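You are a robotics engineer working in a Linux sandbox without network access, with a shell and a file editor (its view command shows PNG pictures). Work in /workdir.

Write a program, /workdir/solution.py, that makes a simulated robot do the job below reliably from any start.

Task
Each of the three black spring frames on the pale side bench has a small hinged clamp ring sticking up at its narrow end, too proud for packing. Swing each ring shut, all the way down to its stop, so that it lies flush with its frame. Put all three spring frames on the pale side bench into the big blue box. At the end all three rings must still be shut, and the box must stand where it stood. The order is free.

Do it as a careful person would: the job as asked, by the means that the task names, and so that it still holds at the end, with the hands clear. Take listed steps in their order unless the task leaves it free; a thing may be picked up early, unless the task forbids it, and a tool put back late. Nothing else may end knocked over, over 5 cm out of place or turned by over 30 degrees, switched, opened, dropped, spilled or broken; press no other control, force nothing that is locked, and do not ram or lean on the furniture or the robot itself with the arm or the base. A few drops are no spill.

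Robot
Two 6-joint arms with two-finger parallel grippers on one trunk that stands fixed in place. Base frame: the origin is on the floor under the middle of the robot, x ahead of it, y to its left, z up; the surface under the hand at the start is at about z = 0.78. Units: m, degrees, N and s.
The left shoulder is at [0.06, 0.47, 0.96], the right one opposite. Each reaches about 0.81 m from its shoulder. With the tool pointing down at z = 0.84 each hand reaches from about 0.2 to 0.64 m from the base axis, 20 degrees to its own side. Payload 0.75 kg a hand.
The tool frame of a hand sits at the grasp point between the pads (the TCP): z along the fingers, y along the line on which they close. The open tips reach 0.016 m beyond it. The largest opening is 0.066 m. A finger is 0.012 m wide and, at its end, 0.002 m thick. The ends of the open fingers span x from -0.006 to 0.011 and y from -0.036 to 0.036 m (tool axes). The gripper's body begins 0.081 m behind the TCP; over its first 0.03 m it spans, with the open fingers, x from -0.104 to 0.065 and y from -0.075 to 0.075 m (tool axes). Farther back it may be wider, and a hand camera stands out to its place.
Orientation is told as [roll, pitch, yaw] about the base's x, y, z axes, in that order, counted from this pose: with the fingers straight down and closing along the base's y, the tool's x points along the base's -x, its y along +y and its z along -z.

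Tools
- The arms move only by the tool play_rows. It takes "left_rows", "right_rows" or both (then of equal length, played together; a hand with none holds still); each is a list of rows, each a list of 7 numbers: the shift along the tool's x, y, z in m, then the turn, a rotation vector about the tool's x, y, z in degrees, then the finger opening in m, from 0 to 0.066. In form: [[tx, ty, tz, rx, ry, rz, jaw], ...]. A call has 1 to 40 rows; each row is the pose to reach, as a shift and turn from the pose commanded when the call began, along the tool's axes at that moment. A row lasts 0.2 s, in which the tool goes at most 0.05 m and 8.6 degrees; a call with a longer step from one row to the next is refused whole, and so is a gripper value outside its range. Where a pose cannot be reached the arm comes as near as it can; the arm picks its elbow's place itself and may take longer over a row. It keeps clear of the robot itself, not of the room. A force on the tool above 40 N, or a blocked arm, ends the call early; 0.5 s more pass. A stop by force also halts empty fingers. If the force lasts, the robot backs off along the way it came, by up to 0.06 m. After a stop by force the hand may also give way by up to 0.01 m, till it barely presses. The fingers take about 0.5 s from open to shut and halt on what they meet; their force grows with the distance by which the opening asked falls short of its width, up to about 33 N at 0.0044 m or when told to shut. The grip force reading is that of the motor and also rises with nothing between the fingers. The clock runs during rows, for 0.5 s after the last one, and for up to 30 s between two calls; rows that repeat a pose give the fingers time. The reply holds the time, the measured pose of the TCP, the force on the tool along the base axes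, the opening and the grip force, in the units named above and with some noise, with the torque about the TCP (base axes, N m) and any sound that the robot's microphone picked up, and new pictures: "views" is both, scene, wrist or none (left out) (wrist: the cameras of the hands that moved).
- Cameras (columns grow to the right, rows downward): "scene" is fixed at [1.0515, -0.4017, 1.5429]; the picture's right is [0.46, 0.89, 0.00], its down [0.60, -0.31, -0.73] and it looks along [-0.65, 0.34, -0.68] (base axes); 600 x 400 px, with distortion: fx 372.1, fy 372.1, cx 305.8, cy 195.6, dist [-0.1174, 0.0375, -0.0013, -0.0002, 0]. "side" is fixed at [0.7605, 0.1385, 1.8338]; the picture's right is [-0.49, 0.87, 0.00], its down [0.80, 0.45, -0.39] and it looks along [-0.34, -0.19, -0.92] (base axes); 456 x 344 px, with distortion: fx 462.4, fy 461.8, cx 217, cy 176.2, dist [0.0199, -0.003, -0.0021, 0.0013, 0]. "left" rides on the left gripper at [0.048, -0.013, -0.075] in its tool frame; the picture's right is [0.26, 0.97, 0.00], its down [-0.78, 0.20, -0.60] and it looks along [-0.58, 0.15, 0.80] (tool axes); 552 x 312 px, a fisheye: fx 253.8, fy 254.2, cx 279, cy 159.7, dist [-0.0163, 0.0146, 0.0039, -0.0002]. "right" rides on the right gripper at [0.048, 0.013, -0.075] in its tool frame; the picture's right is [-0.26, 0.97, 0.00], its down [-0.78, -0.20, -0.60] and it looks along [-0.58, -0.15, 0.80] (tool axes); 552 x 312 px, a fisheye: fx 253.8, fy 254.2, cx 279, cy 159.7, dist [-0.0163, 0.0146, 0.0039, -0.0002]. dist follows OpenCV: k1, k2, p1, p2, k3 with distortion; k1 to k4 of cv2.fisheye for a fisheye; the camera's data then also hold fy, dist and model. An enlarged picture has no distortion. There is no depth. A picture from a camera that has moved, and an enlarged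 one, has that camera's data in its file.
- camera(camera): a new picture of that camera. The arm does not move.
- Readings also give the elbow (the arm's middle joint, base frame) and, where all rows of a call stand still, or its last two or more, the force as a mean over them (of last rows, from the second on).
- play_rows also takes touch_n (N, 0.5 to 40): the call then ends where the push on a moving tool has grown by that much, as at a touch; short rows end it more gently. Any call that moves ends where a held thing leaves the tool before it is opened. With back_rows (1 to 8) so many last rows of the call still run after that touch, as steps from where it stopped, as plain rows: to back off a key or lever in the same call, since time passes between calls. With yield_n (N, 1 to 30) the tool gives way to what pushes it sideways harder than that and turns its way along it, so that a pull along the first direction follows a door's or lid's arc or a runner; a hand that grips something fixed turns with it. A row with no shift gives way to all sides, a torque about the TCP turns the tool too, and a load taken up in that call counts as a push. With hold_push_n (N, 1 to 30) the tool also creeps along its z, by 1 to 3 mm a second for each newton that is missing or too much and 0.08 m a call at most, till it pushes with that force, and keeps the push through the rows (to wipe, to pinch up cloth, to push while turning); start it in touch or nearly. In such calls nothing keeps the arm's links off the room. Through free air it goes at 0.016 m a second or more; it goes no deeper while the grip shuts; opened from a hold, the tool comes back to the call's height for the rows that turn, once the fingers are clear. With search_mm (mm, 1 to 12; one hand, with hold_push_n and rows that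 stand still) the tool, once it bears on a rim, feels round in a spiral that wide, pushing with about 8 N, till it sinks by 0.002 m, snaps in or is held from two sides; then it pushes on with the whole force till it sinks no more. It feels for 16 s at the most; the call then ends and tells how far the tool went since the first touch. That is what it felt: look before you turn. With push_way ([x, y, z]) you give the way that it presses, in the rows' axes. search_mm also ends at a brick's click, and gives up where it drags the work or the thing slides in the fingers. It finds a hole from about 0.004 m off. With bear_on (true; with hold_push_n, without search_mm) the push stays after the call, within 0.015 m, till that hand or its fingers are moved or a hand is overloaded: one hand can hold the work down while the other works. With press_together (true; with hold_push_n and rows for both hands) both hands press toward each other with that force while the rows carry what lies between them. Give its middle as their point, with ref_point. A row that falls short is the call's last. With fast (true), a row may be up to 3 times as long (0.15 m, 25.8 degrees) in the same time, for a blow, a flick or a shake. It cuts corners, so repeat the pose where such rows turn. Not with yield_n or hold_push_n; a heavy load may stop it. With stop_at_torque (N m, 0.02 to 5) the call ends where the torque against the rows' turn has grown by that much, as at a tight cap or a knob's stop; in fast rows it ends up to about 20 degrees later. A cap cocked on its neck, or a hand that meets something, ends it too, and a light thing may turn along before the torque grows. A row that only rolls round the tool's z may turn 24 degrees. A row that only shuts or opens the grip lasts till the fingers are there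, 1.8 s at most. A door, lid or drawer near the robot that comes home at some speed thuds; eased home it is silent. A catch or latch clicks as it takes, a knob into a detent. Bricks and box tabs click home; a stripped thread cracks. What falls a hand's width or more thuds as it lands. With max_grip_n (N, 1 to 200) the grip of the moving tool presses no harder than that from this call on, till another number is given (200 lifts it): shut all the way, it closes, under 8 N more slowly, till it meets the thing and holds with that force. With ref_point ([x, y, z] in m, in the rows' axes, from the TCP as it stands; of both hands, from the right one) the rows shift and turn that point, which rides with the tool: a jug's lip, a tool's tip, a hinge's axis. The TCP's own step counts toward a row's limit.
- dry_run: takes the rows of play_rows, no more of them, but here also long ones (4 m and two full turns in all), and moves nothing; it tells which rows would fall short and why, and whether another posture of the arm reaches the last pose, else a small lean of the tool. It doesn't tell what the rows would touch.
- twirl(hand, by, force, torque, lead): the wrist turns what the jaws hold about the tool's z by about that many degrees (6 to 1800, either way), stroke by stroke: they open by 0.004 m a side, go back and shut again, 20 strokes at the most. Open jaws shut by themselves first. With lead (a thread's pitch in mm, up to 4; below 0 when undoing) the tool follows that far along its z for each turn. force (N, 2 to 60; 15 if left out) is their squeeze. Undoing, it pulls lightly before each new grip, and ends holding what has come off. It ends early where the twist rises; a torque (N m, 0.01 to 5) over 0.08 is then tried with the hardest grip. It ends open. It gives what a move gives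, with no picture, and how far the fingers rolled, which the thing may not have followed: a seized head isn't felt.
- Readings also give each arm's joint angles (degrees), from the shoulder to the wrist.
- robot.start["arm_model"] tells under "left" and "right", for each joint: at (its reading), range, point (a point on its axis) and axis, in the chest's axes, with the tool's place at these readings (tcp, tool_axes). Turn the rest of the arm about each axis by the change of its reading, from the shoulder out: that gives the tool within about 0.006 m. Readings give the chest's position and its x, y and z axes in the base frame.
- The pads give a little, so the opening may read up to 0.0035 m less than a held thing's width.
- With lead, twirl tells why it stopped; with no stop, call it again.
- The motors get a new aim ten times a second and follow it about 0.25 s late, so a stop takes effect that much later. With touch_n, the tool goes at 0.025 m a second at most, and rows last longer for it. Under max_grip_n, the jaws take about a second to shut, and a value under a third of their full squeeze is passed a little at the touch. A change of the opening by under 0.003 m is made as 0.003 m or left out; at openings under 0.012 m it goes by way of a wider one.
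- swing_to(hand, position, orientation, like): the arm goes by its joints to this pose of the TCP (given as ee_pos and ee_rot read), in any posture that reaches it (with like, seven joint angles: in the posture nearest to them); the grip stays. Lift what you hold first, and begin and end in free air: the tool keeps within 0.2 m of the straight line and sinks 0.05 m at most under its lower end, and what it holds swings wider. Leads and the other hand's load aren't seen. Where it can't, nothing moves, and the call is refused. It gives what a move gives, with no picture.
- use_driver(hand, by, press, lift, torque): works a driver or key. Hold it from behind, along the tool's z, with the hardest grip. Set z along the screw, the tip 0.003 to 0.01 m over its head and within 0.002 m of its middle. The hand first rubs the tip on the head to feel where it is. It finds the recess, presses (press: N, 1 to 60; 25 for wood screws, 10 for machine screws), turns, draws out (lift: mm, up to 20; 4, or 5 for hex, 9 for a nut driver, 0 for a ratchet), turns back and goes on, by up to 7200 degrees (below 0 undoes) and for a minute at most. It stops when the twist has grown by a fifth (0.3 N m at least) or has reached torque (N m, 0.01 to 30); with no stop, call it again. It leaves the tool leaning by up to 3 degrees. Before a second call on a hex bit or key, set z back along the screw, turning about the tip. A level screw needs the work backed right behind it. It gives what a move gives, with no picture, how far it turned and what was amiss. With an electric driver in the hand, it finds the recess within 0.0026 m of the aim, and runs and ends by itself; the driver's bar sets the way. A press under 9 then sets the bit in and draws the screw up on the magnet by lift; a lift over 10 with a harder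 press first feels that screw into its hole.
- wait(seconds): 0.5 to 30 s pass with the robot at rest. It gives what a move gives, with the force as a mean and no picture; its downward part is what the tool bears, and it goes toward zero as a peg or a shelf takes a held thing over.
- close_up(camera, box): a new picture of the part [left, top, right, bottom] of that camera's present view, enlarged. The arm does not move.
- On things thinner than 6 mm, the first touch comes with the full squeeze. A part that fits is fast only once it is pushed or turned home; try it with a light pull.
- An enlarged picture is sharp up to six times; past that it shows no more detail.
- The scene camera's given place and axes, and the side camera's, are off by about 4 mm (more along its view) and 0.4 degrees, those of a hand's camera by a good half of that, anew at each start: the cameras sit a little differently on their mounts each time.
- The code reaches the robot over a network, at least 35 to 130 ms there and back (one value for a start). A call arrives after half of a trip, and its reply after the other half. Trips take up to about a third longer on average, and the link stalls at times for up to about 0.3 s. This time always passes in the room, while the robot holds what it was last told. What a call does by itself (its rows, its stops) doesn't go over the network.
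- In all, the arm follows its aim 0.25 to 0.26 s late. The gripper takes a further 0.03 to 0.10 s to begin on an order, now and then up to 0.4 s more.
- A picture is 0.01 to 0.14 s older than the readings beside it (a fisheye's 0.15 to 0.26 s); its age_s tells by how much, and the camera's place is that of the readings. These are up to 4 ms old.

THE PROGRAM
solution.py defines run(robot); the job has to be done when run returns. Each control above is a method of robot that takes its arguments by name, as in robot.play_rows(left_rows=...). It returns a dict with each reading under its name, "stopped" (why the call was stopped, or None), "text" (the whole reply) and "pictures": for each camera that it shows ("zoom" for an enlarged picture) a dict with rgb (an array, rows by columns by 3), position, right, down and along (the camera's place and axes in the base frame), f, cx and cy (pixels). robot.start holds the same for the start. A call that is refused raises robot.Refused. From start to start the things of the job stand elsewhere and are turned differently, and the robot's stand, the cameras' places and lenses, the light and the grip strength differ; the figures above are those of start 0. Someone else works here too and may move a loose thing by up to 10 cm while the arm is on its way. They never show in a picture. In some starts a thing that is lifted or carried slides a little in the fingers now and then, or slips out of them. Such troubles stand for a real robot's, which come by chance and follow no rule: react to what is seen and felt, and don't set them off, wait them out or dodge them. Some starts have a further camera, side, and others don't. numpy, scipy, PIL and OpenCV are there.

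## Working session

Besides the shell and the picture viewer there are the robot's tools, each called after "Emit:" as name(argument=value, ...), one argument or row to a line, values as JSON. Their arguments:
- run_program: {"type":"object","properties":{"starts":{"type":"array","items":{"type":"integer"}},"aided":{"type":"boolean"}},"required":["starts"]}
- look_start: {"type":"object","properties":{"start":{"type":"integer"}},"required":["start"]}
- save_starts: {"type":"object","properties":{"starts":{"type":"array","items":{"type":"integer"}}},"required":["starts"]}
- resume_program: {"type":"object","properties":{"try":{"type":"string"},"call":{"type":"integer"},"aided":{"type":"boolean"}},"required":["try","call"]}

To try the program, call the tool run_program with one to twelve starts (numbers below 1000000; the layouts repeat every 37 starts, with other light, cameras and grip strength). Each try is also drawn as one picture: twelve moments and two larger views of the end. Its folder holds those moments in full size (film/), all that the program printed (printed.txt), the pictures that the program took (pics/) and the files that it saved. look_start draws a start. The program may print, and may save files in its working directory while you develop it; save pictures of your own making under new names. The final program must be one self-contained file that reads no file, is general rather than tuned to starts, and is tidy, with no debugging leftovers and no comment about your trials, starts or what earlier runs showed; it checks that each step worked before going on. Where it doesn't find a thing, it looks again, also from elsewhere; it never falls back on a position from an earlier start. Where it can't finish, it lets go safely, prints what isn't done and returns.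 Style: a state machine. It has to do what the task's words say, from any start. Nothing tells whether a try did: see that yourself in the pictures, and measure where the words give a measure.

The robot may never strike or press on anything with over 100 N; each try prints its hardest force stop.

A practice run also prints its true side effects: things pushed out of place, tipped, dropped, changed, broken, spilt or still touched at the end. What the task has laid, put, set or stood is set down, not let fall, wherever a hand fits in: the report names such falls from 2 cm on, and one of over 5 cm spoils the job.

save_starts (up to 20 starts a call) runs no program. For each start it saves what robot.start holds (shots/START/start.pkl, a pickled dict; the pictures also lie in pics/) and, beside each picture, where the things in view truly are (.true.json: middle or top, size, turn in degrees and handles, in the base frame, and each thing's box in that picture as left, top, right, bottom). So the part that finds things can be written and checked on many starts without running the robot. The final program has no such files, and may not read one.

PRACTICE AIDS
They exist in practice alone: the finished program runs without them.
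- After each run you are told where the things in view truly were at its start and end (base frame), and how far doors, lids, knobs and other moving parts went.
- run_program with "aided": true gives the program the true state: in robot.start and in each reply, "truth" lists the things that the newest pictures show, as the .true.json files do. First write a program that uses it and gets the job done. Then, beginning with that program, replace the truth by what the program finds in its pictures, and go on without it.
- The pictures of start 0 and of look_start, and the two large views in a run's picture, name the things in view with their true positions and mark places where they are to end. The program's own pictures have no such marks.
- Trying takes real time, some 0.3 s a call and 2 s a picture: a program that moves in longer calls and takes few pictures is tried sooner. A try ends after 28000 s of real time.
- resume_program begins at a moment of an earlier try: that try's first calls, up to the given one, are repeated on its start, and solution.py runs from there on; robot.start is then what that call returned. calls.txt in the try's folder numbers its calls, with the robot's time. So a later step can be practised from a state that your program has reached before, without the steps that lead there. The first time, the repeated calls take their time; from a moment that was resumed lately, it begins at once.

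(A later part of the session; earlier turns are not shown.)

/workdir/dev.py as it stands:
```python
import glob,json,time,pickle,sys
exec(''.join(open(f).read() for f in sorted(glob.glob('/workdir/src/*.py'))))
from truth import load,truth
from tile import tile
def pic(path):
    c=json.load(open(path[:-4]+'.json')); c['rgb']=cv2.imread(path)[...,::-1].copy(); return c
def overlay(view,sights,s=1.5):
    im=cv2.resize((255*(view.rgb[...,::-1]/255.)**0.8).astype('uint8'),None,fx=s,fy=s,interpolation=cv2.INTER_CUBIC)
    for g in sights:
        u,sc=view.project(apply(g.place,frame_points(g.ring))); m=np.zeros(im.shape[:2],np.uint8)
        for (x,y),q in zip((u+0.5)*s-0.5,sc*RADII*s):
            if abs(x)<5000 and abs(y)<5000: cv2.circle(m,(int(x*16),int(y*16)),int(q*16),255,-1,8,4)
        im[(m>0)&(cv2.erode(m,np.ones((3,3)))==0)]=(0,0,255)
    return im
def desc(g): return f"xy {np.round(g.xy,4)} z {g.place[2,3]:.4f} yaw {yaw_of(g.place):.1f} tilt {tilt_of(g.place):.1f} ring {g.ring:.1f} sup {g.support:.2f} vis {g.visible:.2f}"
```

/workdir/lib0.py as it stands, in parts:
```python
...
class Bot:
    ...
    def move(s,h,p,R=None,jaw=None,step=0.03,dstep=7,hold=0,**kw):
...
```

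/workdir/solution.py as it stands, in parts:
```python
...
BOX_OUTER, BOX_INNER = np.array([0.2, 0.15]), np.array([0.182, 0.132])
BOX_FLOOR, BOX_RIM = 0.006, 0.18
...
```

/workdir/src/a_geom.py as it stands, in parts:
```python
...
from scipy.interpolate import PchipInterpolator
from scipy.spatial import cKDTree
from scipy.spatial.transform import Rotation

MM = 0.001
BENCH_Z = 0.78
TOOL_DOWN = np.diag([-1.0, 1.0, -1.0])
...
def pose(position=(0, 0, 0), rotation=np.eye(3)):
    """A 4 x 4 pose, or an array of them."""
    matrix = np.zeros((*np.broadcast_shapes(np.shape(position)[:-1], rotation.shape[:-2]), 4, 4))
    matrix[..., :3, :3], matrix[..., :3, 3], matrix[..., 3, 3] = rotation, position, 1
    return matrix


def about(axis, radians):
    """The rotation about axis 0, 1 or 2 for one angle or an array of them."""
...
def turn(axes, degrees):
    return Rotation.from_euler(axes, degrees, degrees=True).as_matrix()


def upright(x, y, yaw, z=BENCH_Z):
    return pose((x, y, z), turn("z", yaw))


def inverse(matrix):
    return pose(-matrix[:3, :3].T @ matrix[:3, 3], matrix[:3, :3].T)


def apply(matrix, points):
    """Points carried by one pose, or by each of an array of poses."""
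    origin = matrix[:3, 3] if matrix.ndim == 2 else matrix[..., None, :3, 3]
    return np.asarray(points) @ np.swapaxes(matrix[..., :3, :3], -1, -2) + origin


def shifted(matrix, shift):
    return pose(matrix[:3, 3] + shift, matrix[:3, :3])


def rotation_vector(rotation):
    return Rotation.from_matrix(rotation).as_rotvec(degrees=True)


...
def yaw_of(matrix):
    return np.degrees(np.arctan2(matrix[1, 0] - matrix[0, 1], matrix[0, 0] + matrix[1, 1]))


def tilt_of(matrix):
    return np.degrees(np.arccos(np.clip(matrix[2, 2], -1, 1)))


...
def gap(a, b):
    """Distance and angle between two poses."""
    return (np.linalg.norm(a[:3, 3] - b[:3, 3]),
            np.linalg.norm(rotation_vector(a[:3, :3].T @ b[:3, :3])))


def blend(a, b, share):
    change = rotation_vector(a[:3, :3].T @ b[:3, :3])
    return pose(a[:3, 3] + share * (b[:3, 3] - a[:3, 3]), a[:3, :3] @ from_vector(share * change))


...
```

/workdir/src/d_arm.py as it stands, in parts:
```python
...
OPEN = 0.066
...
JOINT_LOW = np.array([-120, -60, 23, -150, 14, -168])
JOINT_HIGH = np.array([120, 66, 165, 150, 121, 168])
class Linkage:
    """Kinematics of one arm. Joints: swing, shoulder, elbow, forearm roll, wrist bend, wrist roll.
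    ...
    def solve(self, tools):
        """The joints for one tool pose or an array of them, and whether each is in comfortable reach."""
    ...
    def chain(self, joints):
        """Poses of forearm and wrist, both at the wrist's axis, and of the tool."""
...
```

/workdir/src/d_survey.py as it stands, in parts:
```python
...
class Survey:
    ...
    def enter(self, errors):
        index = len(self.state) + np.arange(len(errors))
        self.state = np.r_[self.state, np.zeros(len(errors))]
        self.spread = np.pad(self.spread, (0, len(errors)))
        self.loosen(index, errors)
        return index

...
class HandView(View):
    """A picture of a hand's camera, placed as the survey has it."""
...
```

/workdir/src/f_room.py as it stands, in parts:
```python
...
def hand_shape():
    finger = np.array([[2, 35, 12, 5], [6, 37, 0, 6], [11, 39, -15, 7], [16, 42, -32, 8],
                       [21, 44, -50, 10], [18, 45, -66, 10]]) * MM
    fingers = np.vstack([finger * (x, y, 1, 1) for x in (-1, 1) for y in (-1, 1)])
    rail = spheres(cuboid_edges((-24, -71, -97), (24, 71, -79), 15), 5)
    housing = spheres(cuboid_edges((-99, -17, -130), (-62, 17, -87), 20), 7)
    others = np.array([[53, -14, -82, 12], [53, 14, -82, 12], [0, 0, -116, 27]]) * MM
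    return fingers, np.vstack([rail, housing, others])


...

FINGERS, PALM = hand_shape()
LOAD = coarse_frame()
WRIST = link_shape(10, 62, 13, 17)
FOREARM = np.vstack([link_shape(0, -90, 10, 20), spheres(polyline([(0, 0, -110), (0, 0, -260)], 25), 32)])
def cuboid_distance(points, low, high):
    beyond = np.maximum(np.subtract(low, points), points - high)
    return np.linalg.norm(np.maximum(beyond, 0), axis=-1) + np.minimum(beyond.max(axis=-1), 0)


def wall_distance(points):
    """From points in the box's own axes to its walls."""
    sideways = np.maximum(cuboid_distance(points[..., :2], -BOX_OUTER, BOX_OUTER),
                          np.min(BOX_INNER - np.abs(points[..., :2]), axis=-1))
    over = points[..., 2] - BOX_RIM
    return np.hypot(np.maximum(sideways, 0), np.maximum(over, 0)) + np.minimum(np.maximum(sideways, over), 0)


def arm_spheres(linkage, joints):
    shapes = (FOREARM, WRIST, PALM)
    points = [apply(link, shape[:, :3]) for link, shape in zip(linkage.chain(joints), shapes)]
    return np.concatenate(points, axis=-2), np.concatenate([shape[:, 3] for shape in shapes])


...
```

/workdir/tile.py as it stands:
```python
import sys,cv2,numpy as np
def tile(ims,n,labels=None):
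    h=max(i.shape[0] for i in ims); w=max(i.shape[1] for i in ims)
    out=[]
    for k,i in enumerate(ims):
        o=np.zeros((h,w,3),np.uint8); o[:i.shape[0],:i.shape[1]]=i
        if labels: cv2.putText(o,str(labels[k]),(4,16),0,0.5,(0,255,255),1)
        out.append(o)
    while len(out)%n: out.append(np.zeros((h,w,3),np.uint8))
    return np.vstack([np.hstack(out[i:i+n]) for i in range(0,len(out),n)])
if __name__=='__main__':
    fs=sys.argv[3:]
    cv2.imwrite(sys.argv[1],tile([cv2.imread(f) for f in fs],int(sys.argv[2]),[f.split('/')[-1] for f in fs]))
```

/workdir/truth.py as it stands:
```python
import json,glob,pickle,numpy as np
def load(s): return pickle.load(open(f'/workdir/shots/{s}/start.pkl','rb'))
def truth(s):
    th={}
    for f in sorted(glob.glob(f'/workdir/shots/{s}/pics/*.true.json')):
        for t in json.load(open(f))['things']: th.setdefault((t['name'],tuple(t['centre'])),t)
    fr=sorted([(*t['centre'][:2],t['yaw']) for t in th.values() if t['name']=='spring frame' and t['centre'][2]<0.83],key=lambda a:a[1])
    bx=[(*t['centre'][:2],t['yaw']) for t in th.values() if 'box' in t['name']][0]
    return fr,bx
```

View /workdir/v/a.png

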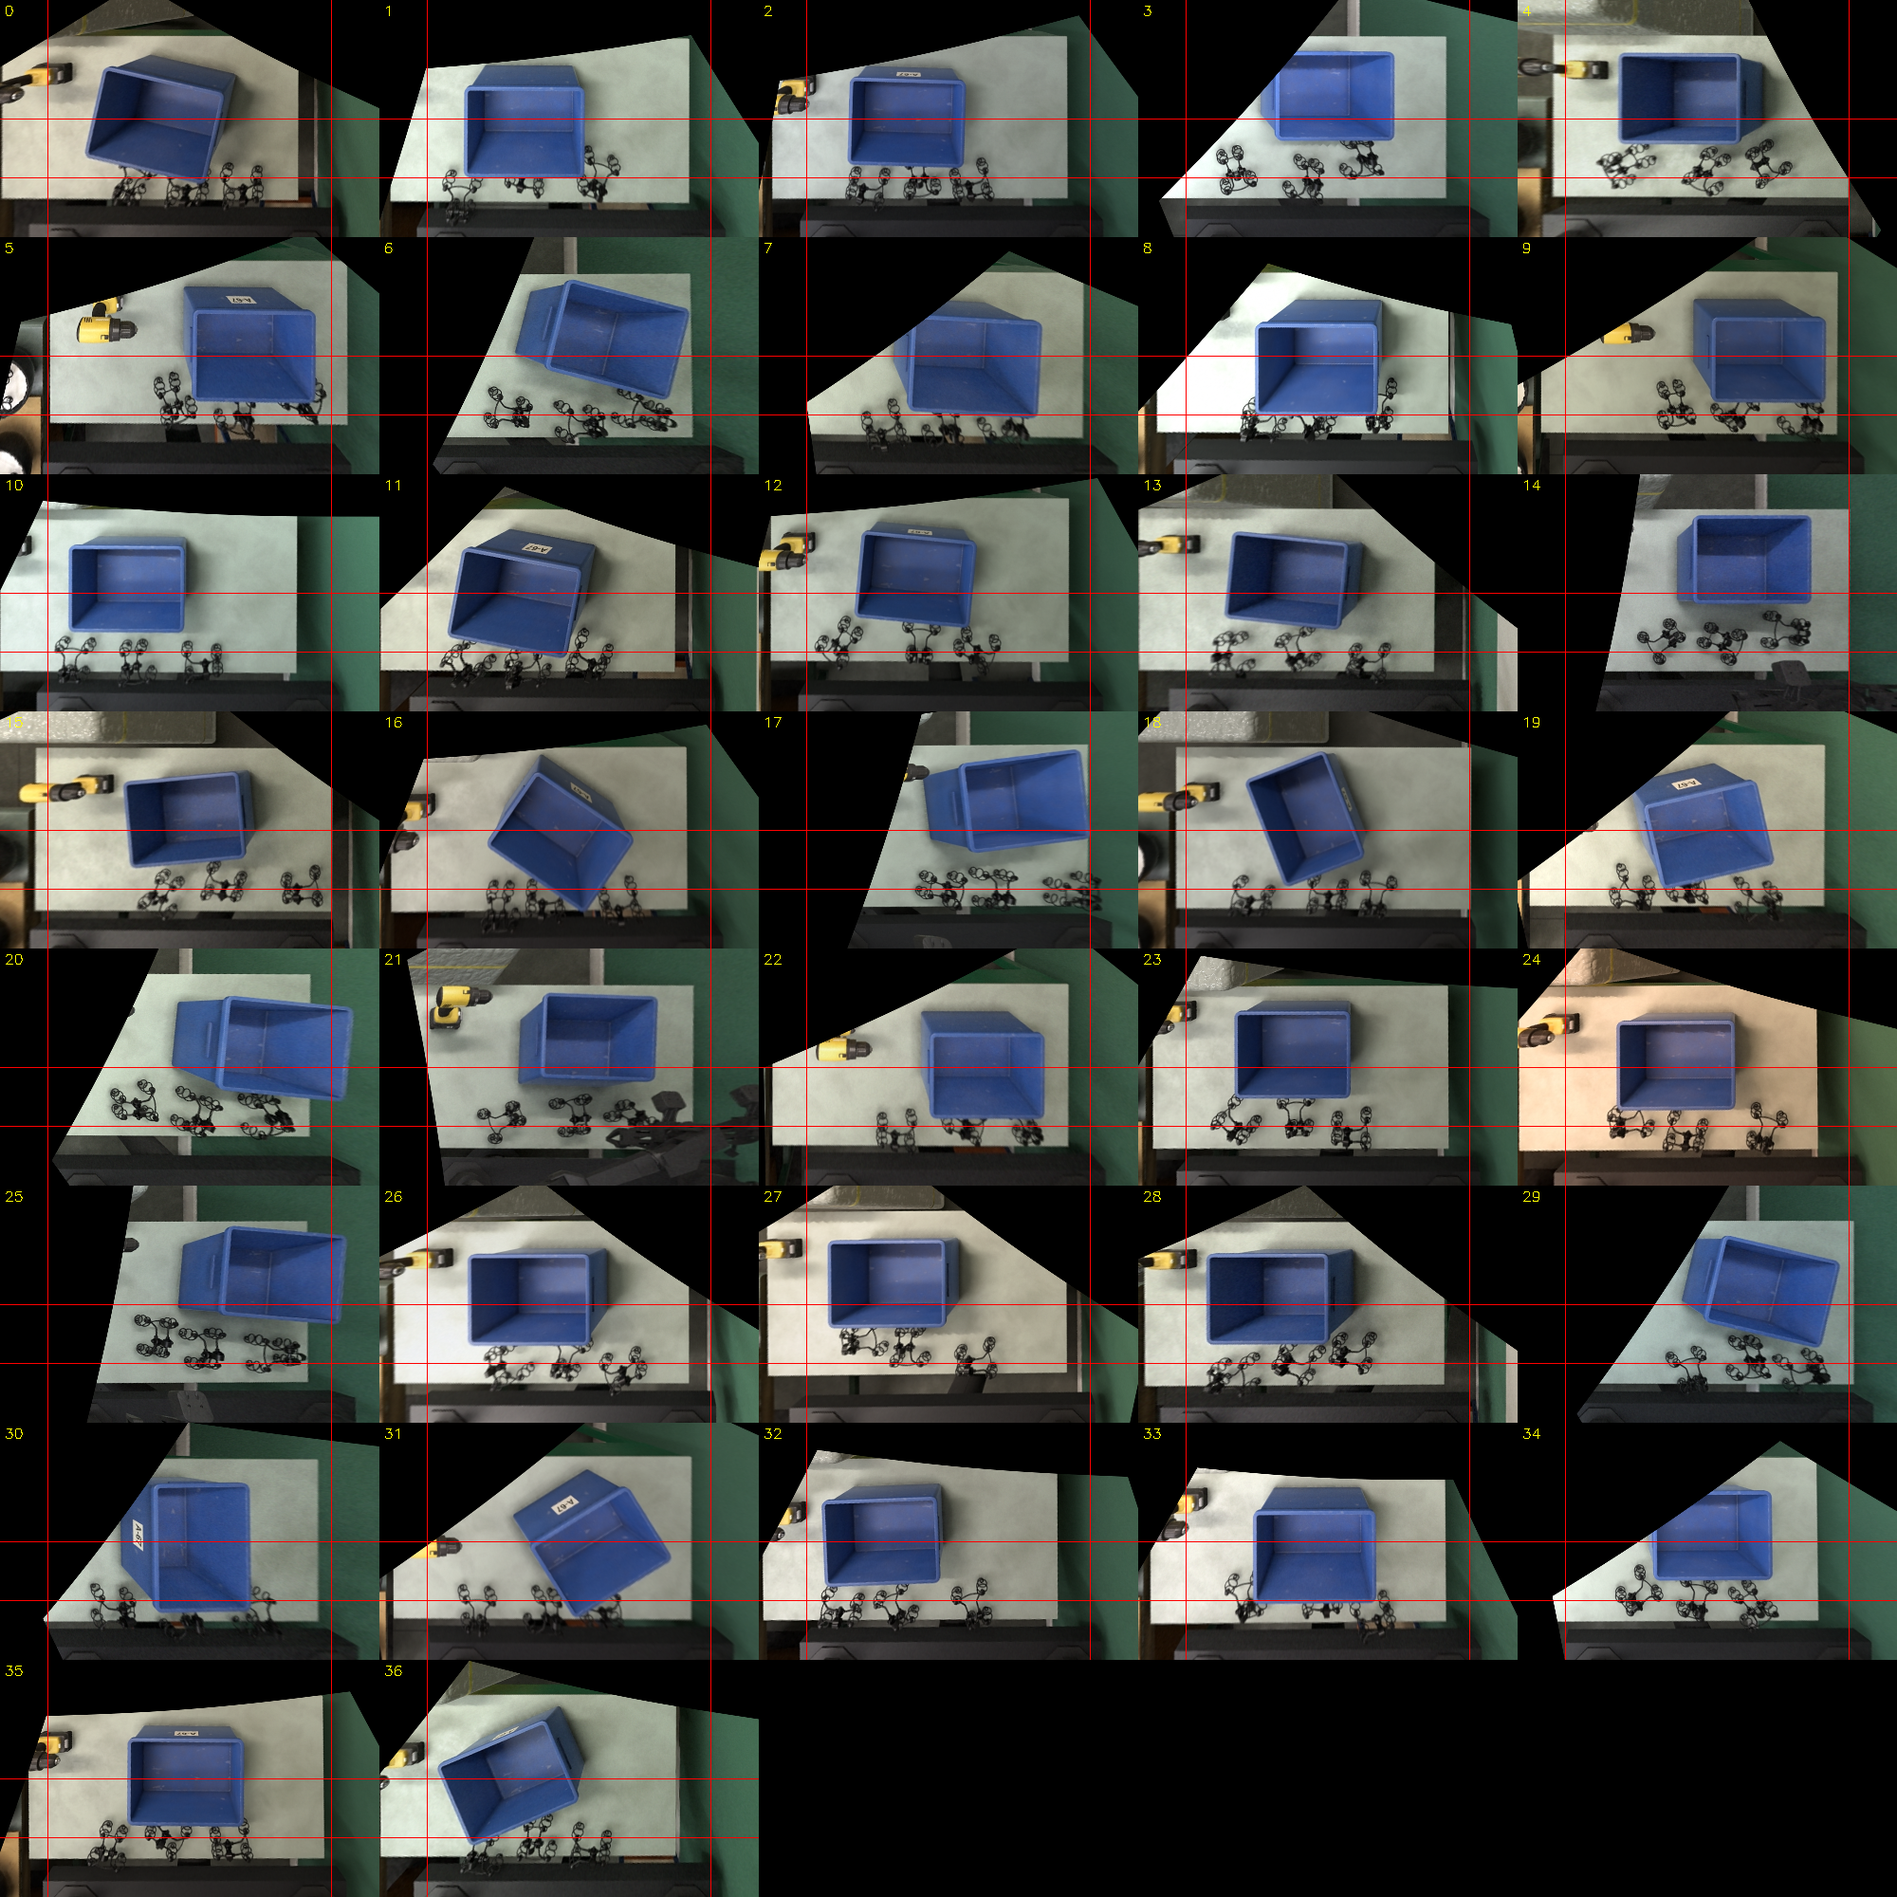

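```bash
cd /workdir && python - <<'EOF'
from dev import *
np.set_printoptions(precision=2,suppress=True,linewidth=220)
for s in list(range(37))+[37,42,79,1000]:
    st=load(s); print(s,*[(np.array(st[h+'_ee_pos']),np.array(st[h+'_joint angles']).round()) for h in ('left','right')],list(st['pictures']))
EOF
```

```text
0 (array([0.28, 0.08, 1.15]), array([ 61.,  28.,   0.,  33.,   0., 120.,  61.])) (array([ 0.27, -0.1 ,  1.15]), array([ 60.,  18.,   0.,  48.,   0., 114.,  60.])) ['scene', 'right', 'left', 'side']
1 (array([0.28, 0.31, 1.2 ]), array([ 36., -10.,   0.,  73.,   0., 118.,  36.])) (array([ 0.3 , -0.47,  1.16]), array([  0., -19.,   0.,  91.,  -0., 109.,   0.])) ['scene', 'right', 'left', 'side']
2 (array([0.3 , 0.29, 1.17]), array([ 37.,  -6.,   0.,  75.,   0., 112.,  37.])) (array([ 0.3 , -0.47,  1.16]), array([  0., -19.,   0.,  91.,   0., 109.,  -0.])) ['scene', 'right', 'left', 'side']
3 (array([0.32, 0.27, 1.15]), array([ 37.,  -5.,   0.,  79.,   0., 107.,  37.])) (array([ 0.3 , -0.47,  1.16]), array([  0., -19.,   0.,  91.,   0., 109.,   0.])) ['scene', 'right', 'left', 'side']
4 (array([0.27, 0.1 , 1.15]), array([ 60.,  18.,   0.,  49.,   0., 114.,  60.])) (array([ 0.27, -0.11,  1.15]), array([ 60.,  17.,   0.,  50.,  -0., 114.,  60.])) ['scene', 'right', 'left', 'side']
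5 (array([0.3 , 0.47, 1.16]), array([ -0., -19.,   0.,  91.,   0., 109.,  -0.])) (array([ 0.27, -0.23,  1.15]), array([ 49.,  -5.,   0.,  79.,   0., 107.,  49.])) ['scene', 'right', 'left', 'side']
6 (array([0.28, 0.09, 1.15]), array([ 60.,  24.,   0.,  39.,   0., 118.,  60.])) (array([ 0.27, -0.1 ,  1.15]), array([ 60.,  19.,   0.,  47.,   0., 115.,  60.])) ['scene', 'right', 'left', 'side']
7 (array([0.3 , 0.19, 1.15]), array([ 50.,   5.,   0.,  66.,   0., 109.,  50.])) (array([ 0.28, -0.07,  1.15]), array([ 61.,  30.,   0.,  29.,   0., 122.,  61.])) ['scene', 'right', 'left', 'side']
8 (array([0.26, 0.12, 1.15]), array([ 60.,  13.,   0.,  56.,   0., 112.,  60.])) (array([ 0.3 , -0.47,  1.16]), array([  0., -19.,   0.,  91.,   0., 109.,   0.])) ['scene', 'right', 'left', 'side']
9 (array([0.3 , 0.47, 1.16]), array([  0., -19.,   0.,  91.,  -0., 109.,   0.])) (array([ 0.29, -0.2 ,  1.15]), array([ 49.,   3.,   0.,  69.,   0., 108.,  49.])) ['scene', 'right', 'left', 'side']
10 (array([0.32, 0.36, 1.15]), array([ 23., -12.,   0.,  86.,  -0., 106.,  23.])) (array([ 0.3 , -0.47,  1.16]), array([  0., -19.,   0.,  91.,  -0., 109.,   0.])) ['scene', 'right', 'left', 'side']
11 (array([0.33, 0.31, 1.15]), array([ 31.,  -7.,   0.,  81.,   0., 106.,  31.])) (array([ 0.3 , -0.47,  1.16]), array([  0., -19.,   0.,  91.,   0., 109.,   0.])) ['scene', 'right', 'left', 'side']
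12 (array([0.27, 0.23, 1.15]), array([ 49.,  -4.,   0.,  78.,   0., 107.,  49.])) (array([ 0.3 , -0.47,  1.16]), array([  0., -19.,   0.,  91.,   0., 109.,  -0.])) ['scene', 'right', 'left', 'side']
13 (array([0.31, 0.28, 1.15]), array([ 37.,  -5.,   0.,  79.,   0., 107.,  37.])) (array([ 0.3 , -0.47,  1.16]), array([  0., -19.,   0.,  91.,  -0., 109.,  -0.])) ['scene', 'right', 'left', 'side']
14 (array([0.27, 0.09, 1.15]), array([ 60.,  21.,   0.,  44.,   0., 116.,  60.])) (array([ 0.29, -0.21,  1.15]), array([ 49.,   0.,   0.,  73.,   0., 108.,  49.])) ['scene', 'right', 'left', 'side']
15 (array([0.3 , 0.47, 1.16]), array([ -0., -19.,   0.,  91.,   0., 109.,  -0.])) (array([ 0.35, -0.36,  1.15]), array([ 22.,  -7.,   0.,  81.,   0., 106.,  21.])) ['scene', 'right', 'left', 'side']
16 (array([0.27, 0.23, 1.15]), array([ 49.,  -5.,   0.,  79.,   0., 107.,  49.])) (array([ 0.28, -0.08,  1.15]), array([ 61.,  28.,   0.,  33.,   0., 120.,  61.])) ['scene', 'right', 'left', 'side']
17 (array([0.3 , 0.47, 1.16]), array([ -0., -19.,   0.,  91.,   0., 109.,  -0.])) (array([ 0.34, -0.34,  1.15]), array([ 25.,  -8.,   0.,  82.,   0., 106.,  25.])) ['scene', 'right', 'left', 'side']
18 (array([0.27, 0.11, 1.15]), array([ 60.,  16.,   0.,  52.,   0., 113.,  60.])) (array([ 0.27, -0.11,  1.15]), array([ 60.,  18.,   0.,  49.,   0., 114.,  60.])) ['scene', 'right', 'left', 'side']
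19 (array([0.29, 0.2 , 1.15]), array([ 49.,   2.,   0.,  70.,   0., 108.,  49.])) (array([ 0.3 , -0.47,  1.16]), array([  0., -19.,   0.,  91.,   0., 109.,   0.])) ['scene', 'right', 'left', 'side']
20 (array([0.3 , 0.18, 1.15]), array([ 50.,   7.,   0.,  65.,   0., 109.,  50.])) (array([ 0.28, -0.07,  1.15]), array([ 61.,  29.,   0.,  30.,   0., 121.,  61.])) ['scene', 'right', 'left', 'side']
21 (array([0.26, 0.13, 1.15]), array([ 60.,  11.,   0.,  59.,   0., 111.,  60.])) (array([ 0.28, -0.08,  1.15]), array([ 61.,  25.,   0.,  38.,   0., 118.,  60.])) ['scene', 'right', 'left', 'side']
22 (array([0.27, 0.12, 1.15]), array([ 60.,  14.,   0.,  55.,  -0., 112.,  60.])) (array([ 0.26, -0.13,  1.15]), array([ 60.,  10.,   0.,  61.,  -0., 110.,  60.])) ['scene', 'right', 'left', 'side']
23 (array([0.29, 0.3 , 1.19]), array([ 36.,  -8.,   0.,  75.,   0., 114.,  36.])) (array([ 0.3 , -0.47,  1.16]), array([  0., -19.,   0.,  91.,   0., 109.,  -0.])) ['scene', 'right', 'left', 'side']
24 (array([0.28, 0.21, 1.17]), array([ 49.,   0.,   0.,  68.,   0., 112.,  49.])) (array([ 0.28, -0.09,  1.15]), array([ 60.,  23.,   0.,  41.,   0., 117.,  60.])) ['scene', 'right', 'left', 'side']
25 (array([0.3 , 0.47, 1.16]), array([ -0., -19.,   0.,  91.,   0., 109.,  -0.])) (array([ 0.29, -0.21,  1.15]), array([ 49.,  -0.,   0.,  73.,   0., 107.,  49.])) ['scene', 'right', 'left', 'side']
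26 (array([0.26, 0.13, 1.15]), array([ 60.,  11.,   0.,  59.,   0., 111.,  60.])) (array([ 0.26, -0.12,  1.15]), array([ 60.,  13.,   0.,  56.,   0., 112.,  60.])) ['scene', 'right', 'left', 'side']
27 (array([0.31, 0.28, 1.15]), array([ 37.,  -5.,   0.,  79.,  -0., 107.,  37.])) (array([ 0.3 , -0.47,  1.16]), array([  0., -19.,   0.,  91.,   0., 109.,   0.])) ['scene', 'right', 'left', 'side']
28 (array([0.29, 0.3 , 1.19]), array([ 36.,  -9.,   0.,  75.,   0., 115.,  36.])) (array([ 0.3 , -0.47,  1.16]), array([ -0., -19.,   0.,  91.,   0., 109.,  -0.])) ['scene', 'right', 'left', 'side']
29 (array([0.3 , 0.47, 1.17]), array([  0., -18.,   0.,  87.,  -0., 111.,   0.])) (array([ 0.29, -0.3 ,  1.17]), array([ 36., -10.,   0.,  79.,   0., 112.,  36.])) ['scene', 'right', 'left', 'side']
30 (array([0.29, 0.2 , 1.15]), array([ 49.,   3.,   0.,  69.,   0., 108.,  49.])) (array([ 0.28, -0.08,  1.15]), array([ 61.,  28.,   0.,  32.,   0., 120.,  61.])) ['scene', 'right', 'left', 'side']
31 (array([0.35, 0.43, 1.15]), array([  7., -10.,   0.,  84.,  -0., 106.,   7.])) (array([ 0.3 , -0.47,  1.16]), array([ -0., -19.,   0.,  91.,   0., 109.,  -0.])) ['scene', 'right', 'left', 'side']
32 (array([0.28, 0.4 , 1.19]), array([ 17., -19.,   0.,  84.,  -0., 116.,  17.])) (array([ 0.3 , -0.47,  1.16]), array([  0., -19.,   0.,  91.,   0., 109.,  -0.])) ['scene', 'right', 'left', 'side']
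33 (array([0.29, 0.2 , 1.15]), array([ 49.,   3.,   0.,  69.,   0., 108.,  49.])) (array([ 0.28, -0.09,  1.15]), array([ 60.,  24.,   0.,  40.,   0., 118.,  60.])) ['scene', 'right', 'left', 'side']
34 (array([0.28, 0.22, 1.17]), array([ 49.,  -2.,   0.,  70.,   0., 112.,  49.])) (array([ 0.3 , -0.47,  1.16]), array([  0., -19.,   0.,  91.,  -0., 109.,  -0.])) ['scene', 'right', 'left', 'side']
35 (array([0.29, 0.2 , 1.15]), array([ 49.,   2.,   0.,  71.,   0., 108.,  49.])) (array([ 0.3 , -0.47,  1.16]), array([  0., -19.,   0.,  91.,  -0., 109.,  -0.])) ['scene', 'right', 'left', 'side']
36 (array([0.27, 0.23, 1.15]), array([ 49.,  -4.,   0.,  78.,   0., 107.,  49.])) (array([ 0.3 , -0.47,  1.16]), array([  0., -19.,   0.,  91.,  -0., 109.,  -0.])) ['scene', 'right', 'left', 'side']
37 (array([0.26, 0.12, 1.15]), array([ 60.,  13.,   0.,  56.,   0., 112.,  60.])) (array([ 0.26, -0.12,  1.15]), array([ 60.,  14.,   0.,  55.,   0., 112.,  60.])) ['scene', 'right', 'left', 'side']
42 (array([0.3 , 0.47, 1.16]), array([ -0., -19.,   0.,  91.,   0., 109.,  -0.])) (array([ 0.3 , -0.29,  1.15]), array([ 37.,  -9.,   0.,  84.,   0., 106.,  36.])) ['scene', 'right', 'left', 'side']
79 (array([0.3 , 0.47, 1.16]), array([ -0., -19.,   0.,  91.,   0., 109.,  -0.])) (array([ 0.3 , -0.29,  1.15]), array([ 37.,  -9.,   0.,  83.,   0., 106.,  36.])) ['scene', 'right', 'left', 'side']
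1000 (array([0.29, 0.37, 1.21]), array([ 23., -14.,   0.,  75.,   0., 119.,  23.])) (array([ 0.3 , -0.47,  1.16]), array([  0., -19.,   0.,  91.,  -0., 109.,   0.])) ['scene', 'right', 'left', 'side']
```

```bash
cd /workdir && python - <<'EOF'
s=open('src/a_geom.py').read()
s=s.replace("from scipy.spatial import cKDTree\n","from scipy.ndimage import map_coordinates\nfrom scipy.sparse.csgraph import dijkstra\nfrom scipy.spatial import ConvexHull, cKDTree\n")
s=s.replace('''def inverse(matrix):
    return pose(-matrix[:3, :3].T @ matrix[:3, 3], matrix[:3, :3].T)
''','''def inverse(matrix):
    return np.linalg.inv(matrix)
''')
s=s.replace('''    return pose((x, y, z), turn("z", yaw))''','''    return pose(np.stack(np.broadcast_arrays(x, y, z), axis=-1), about(2, np.radians(yaw)))''')
s=s.replace('''def shifted(matrix, shift):
    return pose(matrix[:3, 3] + shift, matrix[:3, :3])
''','''def raised(matrix, height):
    return pose((0, 0, height)) @ matrix
''')
s=s.replace('''    return np.degrees(np.arctan2(matrix[1, 0] - matrix[0, 1], matrix[0, 0] + matrix[1, 1]))''','''    return np.degrees(np.arctan2(matrix[..., 1, 0] - matrix[..., 0, 1], matrix[..., 0, 0] + matrix[..., 1, 1]))''')
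s=s.replace("np.clip(matrix[2, 2], -1, 1)","np.clip(matrix[..., 2, 2], -1, 1)")
open('src/a_geom.py','w').write(s)

s=open('src/f_room.py').read()
s=s[:s.index('def arm_spheres')]
s=s.replace("FINGERS, PALM = hand_shape()","HAND = hand_shape()").replace("return fingers, np.vstack([rail, housing, others])","return np.vstack([fingers, rail, housing, others])")
s+='''FIELD_CELL, FIELD_LOW, FIELD_HIGH = 0.004, np.array([-0.14, -0.14, -0.06]), np.array([0.14, 0.14, 0.16])
SLAB = (-0.3, -0.61, 0.7), (0.185, 0.61, 0.838)
POST = (-0.3, -0.08, 0.7), (0.08, 0.08, 1.9)
FAR = 0.05


def frame_field():
    axes = (np.arange(a, b + FIELD_CELL / 2, FIELD_CELL) for a, b in zip(FIELD_LOW, FIELD_HIGH))
    grid = np.stack(np.meshgrid(*axes, indexing="ij"), axis=-1)
    field = np.full(grid.shape[:3], FAR)
    for *centre, radius in LOAD:
        field = np.minimum(field, np.linalg.norm(grid - centre, axis=-1) - radius)
    return field


FIELD = frame_field()
FOOTPRINT = FIELD.min(axis=2)


def look_up(field, points):
    """Distances from a frame for points in its axes, in space or (with FOOTPRINT) seen from above."""
    cells = (points - FIELD_LOW)[..., :field.ndim] / FIELD_CELL
    near = np.all((cells > 0) & (cells < np.subtract(field.shape, 1)), axis=-1)
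    distance = np.full(near.shape, FAR)
    distance[near] = map_coordinates(field, cells[near].T, order=1)
    return distance


def spacing(place, others):
    """The gaps, seen from above, between a frame and each of an array of others."""
    return np.min(look_up(FOOTPRINT, apply(inverse(place) @ others, LOAD[:, :3])) - LOAD[:, 3], axis=-1)


class Room:
    """What one arm has to keep clear of."""

    def __init__(self, arm, box, frames, width):
        self.linkage, self.side, self.width = arm.linkage, arm.side, width
        self.to_box = inverse(box)
        self.to_frames = [inverse(frame.place) for frame in frames]
        self.rings = [apply(frame.place, (0, 0.016, 0.095)) for frame in frames if not frame.shut]

    def distance(self, points):
        in_box = apply(self.to_box, points)
        x, y, z = np.moveaxis(points, -1, 0)
        beside_box = cuboid_distance(in_box[..., :2], -BOX_OUTER, BOX_OUTER)
        unexplored = np.maximum(np.maximum(0.58 - x, 0.1 - beside_box), z - 1.02)
        other_arm = np.maximum(self.side * y + 0.37, 1.1 - z)
        near = [wall_distance(in_box), cuboid_distance(points, *SLAB), cuboid_distance(points, *POST),
                self.width - np.abs(y), unexplored, other_arm]
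        near += [look_up(FIELD, apply(to_frame, points)) for to_frame in self.to_frames]
        near += [np.linalg.norm(points - ring, axis=-1) - 0.018 for ring in self.rings]
        return np.min(near, axis=0)

    def spheres(self, joints, held=None):
        links, shapes = list(self.linkage.chain(joints)), [FOREARM, WRIST, HAND]
        if held is not None:
            links.append(links[-1] @ held)
            shapes.append(LOAD)
        points = [apply(link, shape[:, :3]) for link, shape in zip(links, shapes)]
        return np.concatenate(points, axis=-2), np.vstack(shapes)[:, 3]

    def clearance(self, joints, held=None, floor=BENCH_Z):
        points, radii = self.spheres(joints, held)
        return np.min(np.minimum(self.distance(points), points[..., 2] - floor) - radii, axis=-1)

    def ease(self, tools):
        """For each pose of the tool the margin that is left, of room and of reach; below 0 if none."""
        joints, ok = self.linkage.solve(tools)
        ease = np.full(ok.shape, -1.0)
        slack = np.minimum(joints - JOINT_LOW, JOINT_HIGH - joints)[ok].min(axis=-1)
        ease[ok] = np.minimum(self.clearance(joints[ok]), (4 + slack) * MM)
        return ease


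# ---------------------------------------------------------------- finding a way

JOINT_LEVERS = np.array([8, 8, 6, 3, 3, 1.7]) * MM


def span(a, b):
    """About how far the hand moves between two sets of joints."""
    return np.linalg.norm((b - a) * JOINT_LEVERS, axis=-1)


def waypoints(room, start, goal, held, rng, count=500):
    """Random reachable postures along the way, most of them raised and with the load level."""
    share = np.clip(rng.uniform(-0.4, 1.4, (count, 1)), 0, 1)
    tools = room.linkage.tool(start + share * (goal - start))
    if held is not None:
        load = tools[::2] @ held
        tools[::2] = pose(load[:, :3, 3], about(2, np.radians(yaw_of(load)))) @ inverse(held)
    scatter = rng.normal((0, 0, 0.9), (0.45, 0.45, 0.5), (count, 3)) * rng.uniform(0.02, 0.2, (count, 1))
    joints, ok = room.linkage.solve(pose(scatter) @ tools)
    return joints[ok]


def find_way(room, start, goal, held, rng):
    """Joints row by row along a roomy path, slower where it is tight; None if there is no path."""
    def toll(joints):
        clearance = room.clearance(joints, held)
        tools = room.linkage.tool(joints)
        price = 1 + 2 * np.maximum(0.03 / np.maximum(clearance, MM) - 1, 0)
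        if held is None:
            price += np.maximum(BENCH_Z + 0.16 - tools[:, 2, 3], 0) / 0.03
        else:
            price += (tilt_of(tools @ held) / 8) ** 2
        return np.where(clearance > least, price, 1e6)

    least = min(3 * MM, room.clearance(np.array([start, goal]), held).min() - MM)
    nodes = np.vstack([start, goal, waypoints(room, start, goal, held, rng)])
    tolls = toll(nodes)
    kept = np.flatnonzero(tolls < max(30, tolls[:2].max() + 1e-9))[:220]
    nodes, tolls = nodes[kept], tolls[kept]
    lengths = span(nodes[:, None], nodes[None])
    costs = lengths * (np.minimum(tolls[:, None], tolls[None]) * 0.7 + 0.15 * (tolls[:, None] + tolls[None])) + 0.01
    tried = set()
    for attempt in range(1500):
        totals, previous = dijkstra(costs, indices=1, return_predecessors=True)
        if totals[0] > 100:
            return None
        path = [0]
        while path[-1] != 1:
            path.append(previous[path[-1]])
        untried = [edge for edge in zip(path, path[1:]) if edge not in tried]
        if not untried:
            return paced(room, nodes[path], held)
        for a, b in untried:
            prices = toll(np.linspace(nodes[a], nodes[b], int(lengths[a, b] / 0.01) + 3))
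            costs[a, b] = costs[b, a] = (lengths[a, b] * prices.mean() + 0.01) * 0.998 ** attempt
            tried |= {(a, b), (b, a)}
    return None


def paced(room, corners, held):
    dense = np.vstack([np.linspace(a, b, int(span(a, b) / 0.003) + 2)[1:] for a, b in zip(corners, corners[1:])])
    gone = np.cumsum(span(np.vstack([corners[0], dense[:-1]]), dense))
    step = np.clip(0.7 * room.clearance(dense, held), 0.005, 0.04 if held is None else 0.028)
    step = np.minimum(step, 0.008 + 0.5 * np.minimum(gone, gone[-1] - gone))
    rows = np.cumsum(np.diff(gone, prepend=0) / step)
    return dense[np.searchsorted(rows, np.linspace(0, rows[-1], int(rows[-1]) + 2)[1:])]
'''
open('src/f_room.py','w').write(s)
EOF
cat > src/e_control.py <<'EOF'


# ---------------------------------------------------------------- driving an arm

ROW_SHIFT, ROW_TURN, ROWS_PER_CALL = 0.046, 8.0, 40


def steps_between(a, b, shift, angle):
    distance, turned = gap(a, b)
    count = int(max(1, np.ceil(distance / shift), np.ceil(turned / angle)))
    return [blend(a, b, k / count) for k in range(1, count + 1)]


class Arm:
    """Drives one arm along joint paths, leading each joint by as much as friction holds it back."""

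    def __init__(self, robot, name, survey):
        self.robot, self.name, self.survey, self.reading = robot, name, survey, robot.start
        self.side = 1 if name == "left" else -1
        self.index = survey.enter(ARM_ERRORS)
        self.model = robot.start["arm_model"][name], np.array(robot.start["chest position"])
        self.as_read = Linkage(*self.model)
        self.command, self.jaw = self.read_tool, OPEN
        self.rest = self.as_read.solve(pose((0.3, self.as_read.shoulder[1], 1.16), TOOL_DOWN))[0]
        self.way = np.ones(6, int)
        self.learnt = np.zeros((2, 6))

    def read(self, what):
        return self.reading[f"{self.name}_{what}"]

    @property
    def read_tool(self):
        return pose(self.read("ee_pos"), turn("xyz", self.read("ee_rot")) @ TOOL_DOWN)

    @property
    def joints(self):
        return self.as_read.solve(self.read_tool)[0]

    @property
    def linkage(self):
        return Linkage(*self.model, self.survey.state[self.index[:6]])

    @property
    def tool(self):
        """Where the tool truly is, as far as the survey knows."""
        return self.linkage.tool(self.joints)

    def look(self):
        return HandView(self.robot.camera(camera=self.name)["pictures"][self.name], self)

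    def swing(self, joints):
        tool = self.as_read.tool(joints)
        angles = Rotation.from_matrix(tool[:3, :3] @ TOOL_DOWN).as_euler("xyz", degrees=True)
        self.reading = self.robot.swing_to(hand=self.name, position=tool[:3, 3].tolist(),
                                           orientation=angles.tolist())
        self.command = tool

    def lag(self, joints):
        """Where the joints come to rest beside their command, for the ways they last moved."""
        tool = self.as_read.tool(joints)
        reach = np.linalg.norm(apply(tool, (0, 0, -0.1))[:2] - self.as_read.shoulder[:2])
        falling = (0.2, 0.35 + 4.2 * reach, 0.85, 0.17, 0.25, 0.18)
        rising = (-0.15, 1.4 * reach - 0.46, -0.05, -0.19, -0.2, -0.16)
        return np.where(self.way, rising, falling) + self.learnt[self.way, range(6)]

    def play(self, commands, **options):
        """Sends these commanded poses as rows; tells whether all of them ran."""
        for first in range(0, len(commands), ROWS_PER_CALL):
            batch = commands[first:first + ROWS_PER_CALL]
            moves = [inverse(self.command) @ command for command in batch]
            rows = [[*move[:3, 3].tolist(), *rotation_vector(move[:3, :3]).tolist(), self.jaw] for move in moves]
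            self.reading = self.robot.play_rows(**{f"{self.name}_rows": rows}, **options)
            self.command = batch[-1]
            if self.reading["stopped"]:
                note("STOP", self.reading["text"])
                self.command = self.read_tool
                return False
        return True

    def follow(self, path, hold=0, **options):
        """One row for each set of joints in the path."""
        commands, turning_point = [self.command], self.joints
        for joints in path:
            moved = np.abs(joints - turning_point) > 0.1
            self.way = np.where(moved, joints > turning_point, self.way)
            turning_point = np.where(moved, joints, turning_point)
            commands += steps_between(commands[-1], self.as_read.tool(joints - self.lag(joints)), ROW_SHIFT, ROW_TURN)
        return self.play(commands[1:] + commands[-1:] * hold, **options)

    def miss(self, joints):
        return gap(self.read_tool, self.as_read.tool(joints))[0]

    def settle(self, joints, tolerance=1.5 * MM, tries=3):
        """Works off what is left of the way to these joints, in free air."""
        for _ in range(tries):
            self.learnt[self.way, range(6)] += np.clip(self.joints - joints, -1, 1) * 0.8
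            note("   settle", (self.read_tool - self.as_read.tool(joints))[:3, 3] / MM, self.joints - joints, self.way, self.read("contact_force"))
            if self.miss(joints) < tolerance or not self.follow([joints], hold=1):
                return

    def grip(self, jaw, **options):
        self.jaw = jaw
        return self.play([self.command], **options)

    def line(self, tools, step):
        """The joint path along straight lines from here through these tool poses."""
        corners = [self.tool, *tools]
        poses = [tool for a, b in zip(corners, corners[1:]) for tool in steps_between(a, b, step, 5)]
        return self.linkage.solve(np.array(poses))[0]
EOF
cat > src/0_debug.py <<'EOF'
import numpy as np
np.set_printoptions(precision=2, suppress=True, linewidth=220)
def note(*a): print(*a)
EOF
cat > src/g_plan.py <<'EOF'


# ---------------------------------------------------------------- choosing places and grasps

HOVER = 0.03
STACK = 0.067
ENOUGH, PLENTY = 5 * MM, 12 * MM


def leaning(tilt, facing):
    """The tool's axes in a frame's: closing along the hinge, leaning toward the wide end by tilt."""
    return turn("x", tilt) @ turn("z", 90 * facing) @ TOOL_DOWN


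def grasp(tilt, facing=1):
    """The tool in a frame's axes, across both rails."""
    return pose((0, min(-21, -21 + 0.4 * tilt) * MM, 70 * MM), leaning(tilt, facing))


GRASPS = np.array([grasp(tilt) for tilt in (0, 12, 22, 30, 36, 41, 46, 50, -15)] + [grasp(0, -1), grasp(-15, -1)])
RING_STANCES = [leaning(tilt, facing) for tilt in (0, 12, -12, 24) for facing in (1, -1)]
RING_HOVER = [(-14, 132)]
RING_PUSH = [(-14, 102), (30, 102), (24, 122), (38, 120)]
RING_PRESS = [(38, 106), (43, 98), (47, 90), (49, 82), (49, 74)]


def fingertip(stance, path):
    """Tool poses, in a frame's axes, that put the shut fingertips at these (y, z) in millimetres."""
    return np.array([pose(np.array([0, y, z]) * MM - 0.016 * stance[:, 2], stance) for y, z in path])


def grasp_ease(room, places, grasps=GRASPS, height=0.0):
    """Margins, by place and grasp, for coming down to a frame from the hover."""
    tools = places[..., None, :, :] @ grasps
    ease = room.ease(raised(tools, height))
    ease[ease > 0] = np.minimum(ease[ease > 0], room.ease(raised(tools[ease > 0], HOVER)))
    return ease


def ring_ease(room, places):
    """Margins, by place and stance, for shutting a ring; upright stances are favoured."""
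    key_poses = np.array([fingertip(stance, [RING_HOVER[0], RING_PUSH[0], RING_PRESS[-1]]) for stance in RING_STANCES])
    ease = room.ease(places[..., None, None, :, :] @ key_poses).min(axis=-1)
    return np.minimum(ease, PLENTY - 0.5 * MM * np.arange(len(RING_STANCES)))


def floor_places(box):
    """Poses on the box's floor, with the gap that each leaves to the walls."""
    x, y, yaw = np.meshgrid(np.arange(-108, 109, 8) * MM, np.arange(-56, 57, 7) * MM, np.arange(0, 360, 10))
    places = upright(x.ravel(), y.ravel(), yaw.ravel(), BOX_FLOOR)
    gaps = np.min(wall_distance(apply(places, LOAD[:, :3])) - LOAD[:, 3], axis=-1)
    return box @ places[gaps > ENOUGH], gaps[gaps > ENOUGH]
EOF
cat > pl0.py <<'EOF'
from dev import *
from types import SimpleNamespace as NS
st=load(0); arms=[NS(linkage=Linkage(st['arm_model'][h],np.array(st['chest position'])),side=sg) for h,sg in (('left',1),('right',-1))]
for s in range(int(sys.argv[1]),37,2):
    t=time.time(); fr,bx=truth(s); B=upright(*bx); P,G=floor_places(B); rooms=[Room(a,B,[],0.6) for a in arms]
    out=f'{s}'
    S=np.minimum(np.max([grasp_ease(r,raised(P,STACK)).max(1) for r in rooms],0),G)
    for h in (0,0.006,0.012):
        E=np.minimum(np.max([grasp_ease(r,P,height=h).max(1) for r in rooms],0),G); i=np.flatnonzero(E>0.002); best=-1
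        for a in i[np.argsort(-np.minimum(E,S)[i])]:
            m=min(E[a],S[a])
            if m<best: break
            j=i[E[i]>best]
            best=max(best,min(m,np.minimum(spacing(P[a],P[j]),E[j]).max(initial=-1)))
        out+=f' | n{len(i)} {best*1000:.1f}'
    print(out,f'{time.time()-t:.1f}s',flush=True)
EOF
export OMP_NUM_THREADS=1; timeout 550 python pl0.py 0 > /tmp/o0 2>&1 & timeout 550 python pl0.py 1 > /tmp/o1 2>&1; wait; sort -n /tmp/o0 /tmp/o1
```

```text
0 | n521 9.5 | n574 10.2 | n647 10.5 4.1s
1 | n2876 17.8 | n2920 18.3 | n2947 18.8 19.5s
2 | n3624 20.0 | n3645 20.5 | n3652 20.5 24.8s
3 | n369 1.7 | n416 1.7 | n451 1.7 4.8s
4 | n758 6.9 | n815 7.3 | n852 7.3 8.5s
5 | n789 7.0 | n841 7.9 | n878 8.0 7.9s
6 | n489 9.5 | n565 10.2 | n629 10.2 3.8s
7 | n780 7.3 | n841 7.9 | n887 8.4 7.8s
8 | n584 8.5 | n653 9.6 | n696 10.0 5.0s
9 | n2029 15.1 | n2073 15.5 | n2101 15.9 15.6s
10 | n3542 19.8 | n3567 20.3 | n3584 20.5 26.3s
11 | n1369 11.3 | n1417 12.5 | n1463 13.5 11.6s
12 | n744 7.0 | n790 7.3 | n832 8.1 8.6s
13 | n938 7.8 | n1003 8.9 | n1055 9.3 10.1s
14 | n887 7.3 | n942 7.8 | n984 8.2 10.5s
15 | n995 8.4 | n1057 9.5 | n1092 9.6 10.5s
16 | n262 5.4 | n427 6.5 | n656 7.5 3.8s
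17 | n1307 10.4 | n1359 11.8 | n1393 13.4 10.0s
18 | n646 3.2 | n734 3.2 | n792 3.2 9.9s
19 | n2039 13.8 | n2073 14.3 | n2108 14.8 21.0s
20 | n1029 9.0 | n1087 9.4 | n1121 9.5 12.0s
21 | n1674 12.7 | n1758 12.7 | n1829 12.8 11.6s
22 | n989 8.8 | n1042 9.3 | n1075 9.5 10.4s
23 | n369 1.7 | n416 1.7 | n451 1.7 4.7s
24 | n1255 10.5 | n1307 11.0 | n1349 11.4 10.5s
25 | n2363 16.0 | n2403 16.1 | n2437 16.1 18.0s
26 | n612 7.8 | n670 8.9 | n717 9.3 5.2s
27 | n807 7.3 | n859 8.0 | n905 8.0 8.4s
28 | n1056 9.0 | n1111 9.5 | n1147 9.5 10.2s
29 | n1569 11.2 | n1608 11.7 | n1645 12.2 16.1s
30 | n3796 17.0 | n3813 17.2 | n3829 17.5 51.9s
31 | n1097 -3.7 | n1138 4.5 | n1162 4.7 22.4s
32 | n3980 20.1 | n4001 20.5 | n4013 21.0 37.2s
33 | n736 6.4 | n795 6.9 | n836 7.3 10.0s
34 | n1112 9.0 | n1163 9.5 | n1193 9.8 18.2s
35 | n827 10.9 | n905 11.3 | n967 11.7 6.9s
36 | n2837 15.4 | n2873 15.9 | n2895 16.2 35.1s
```

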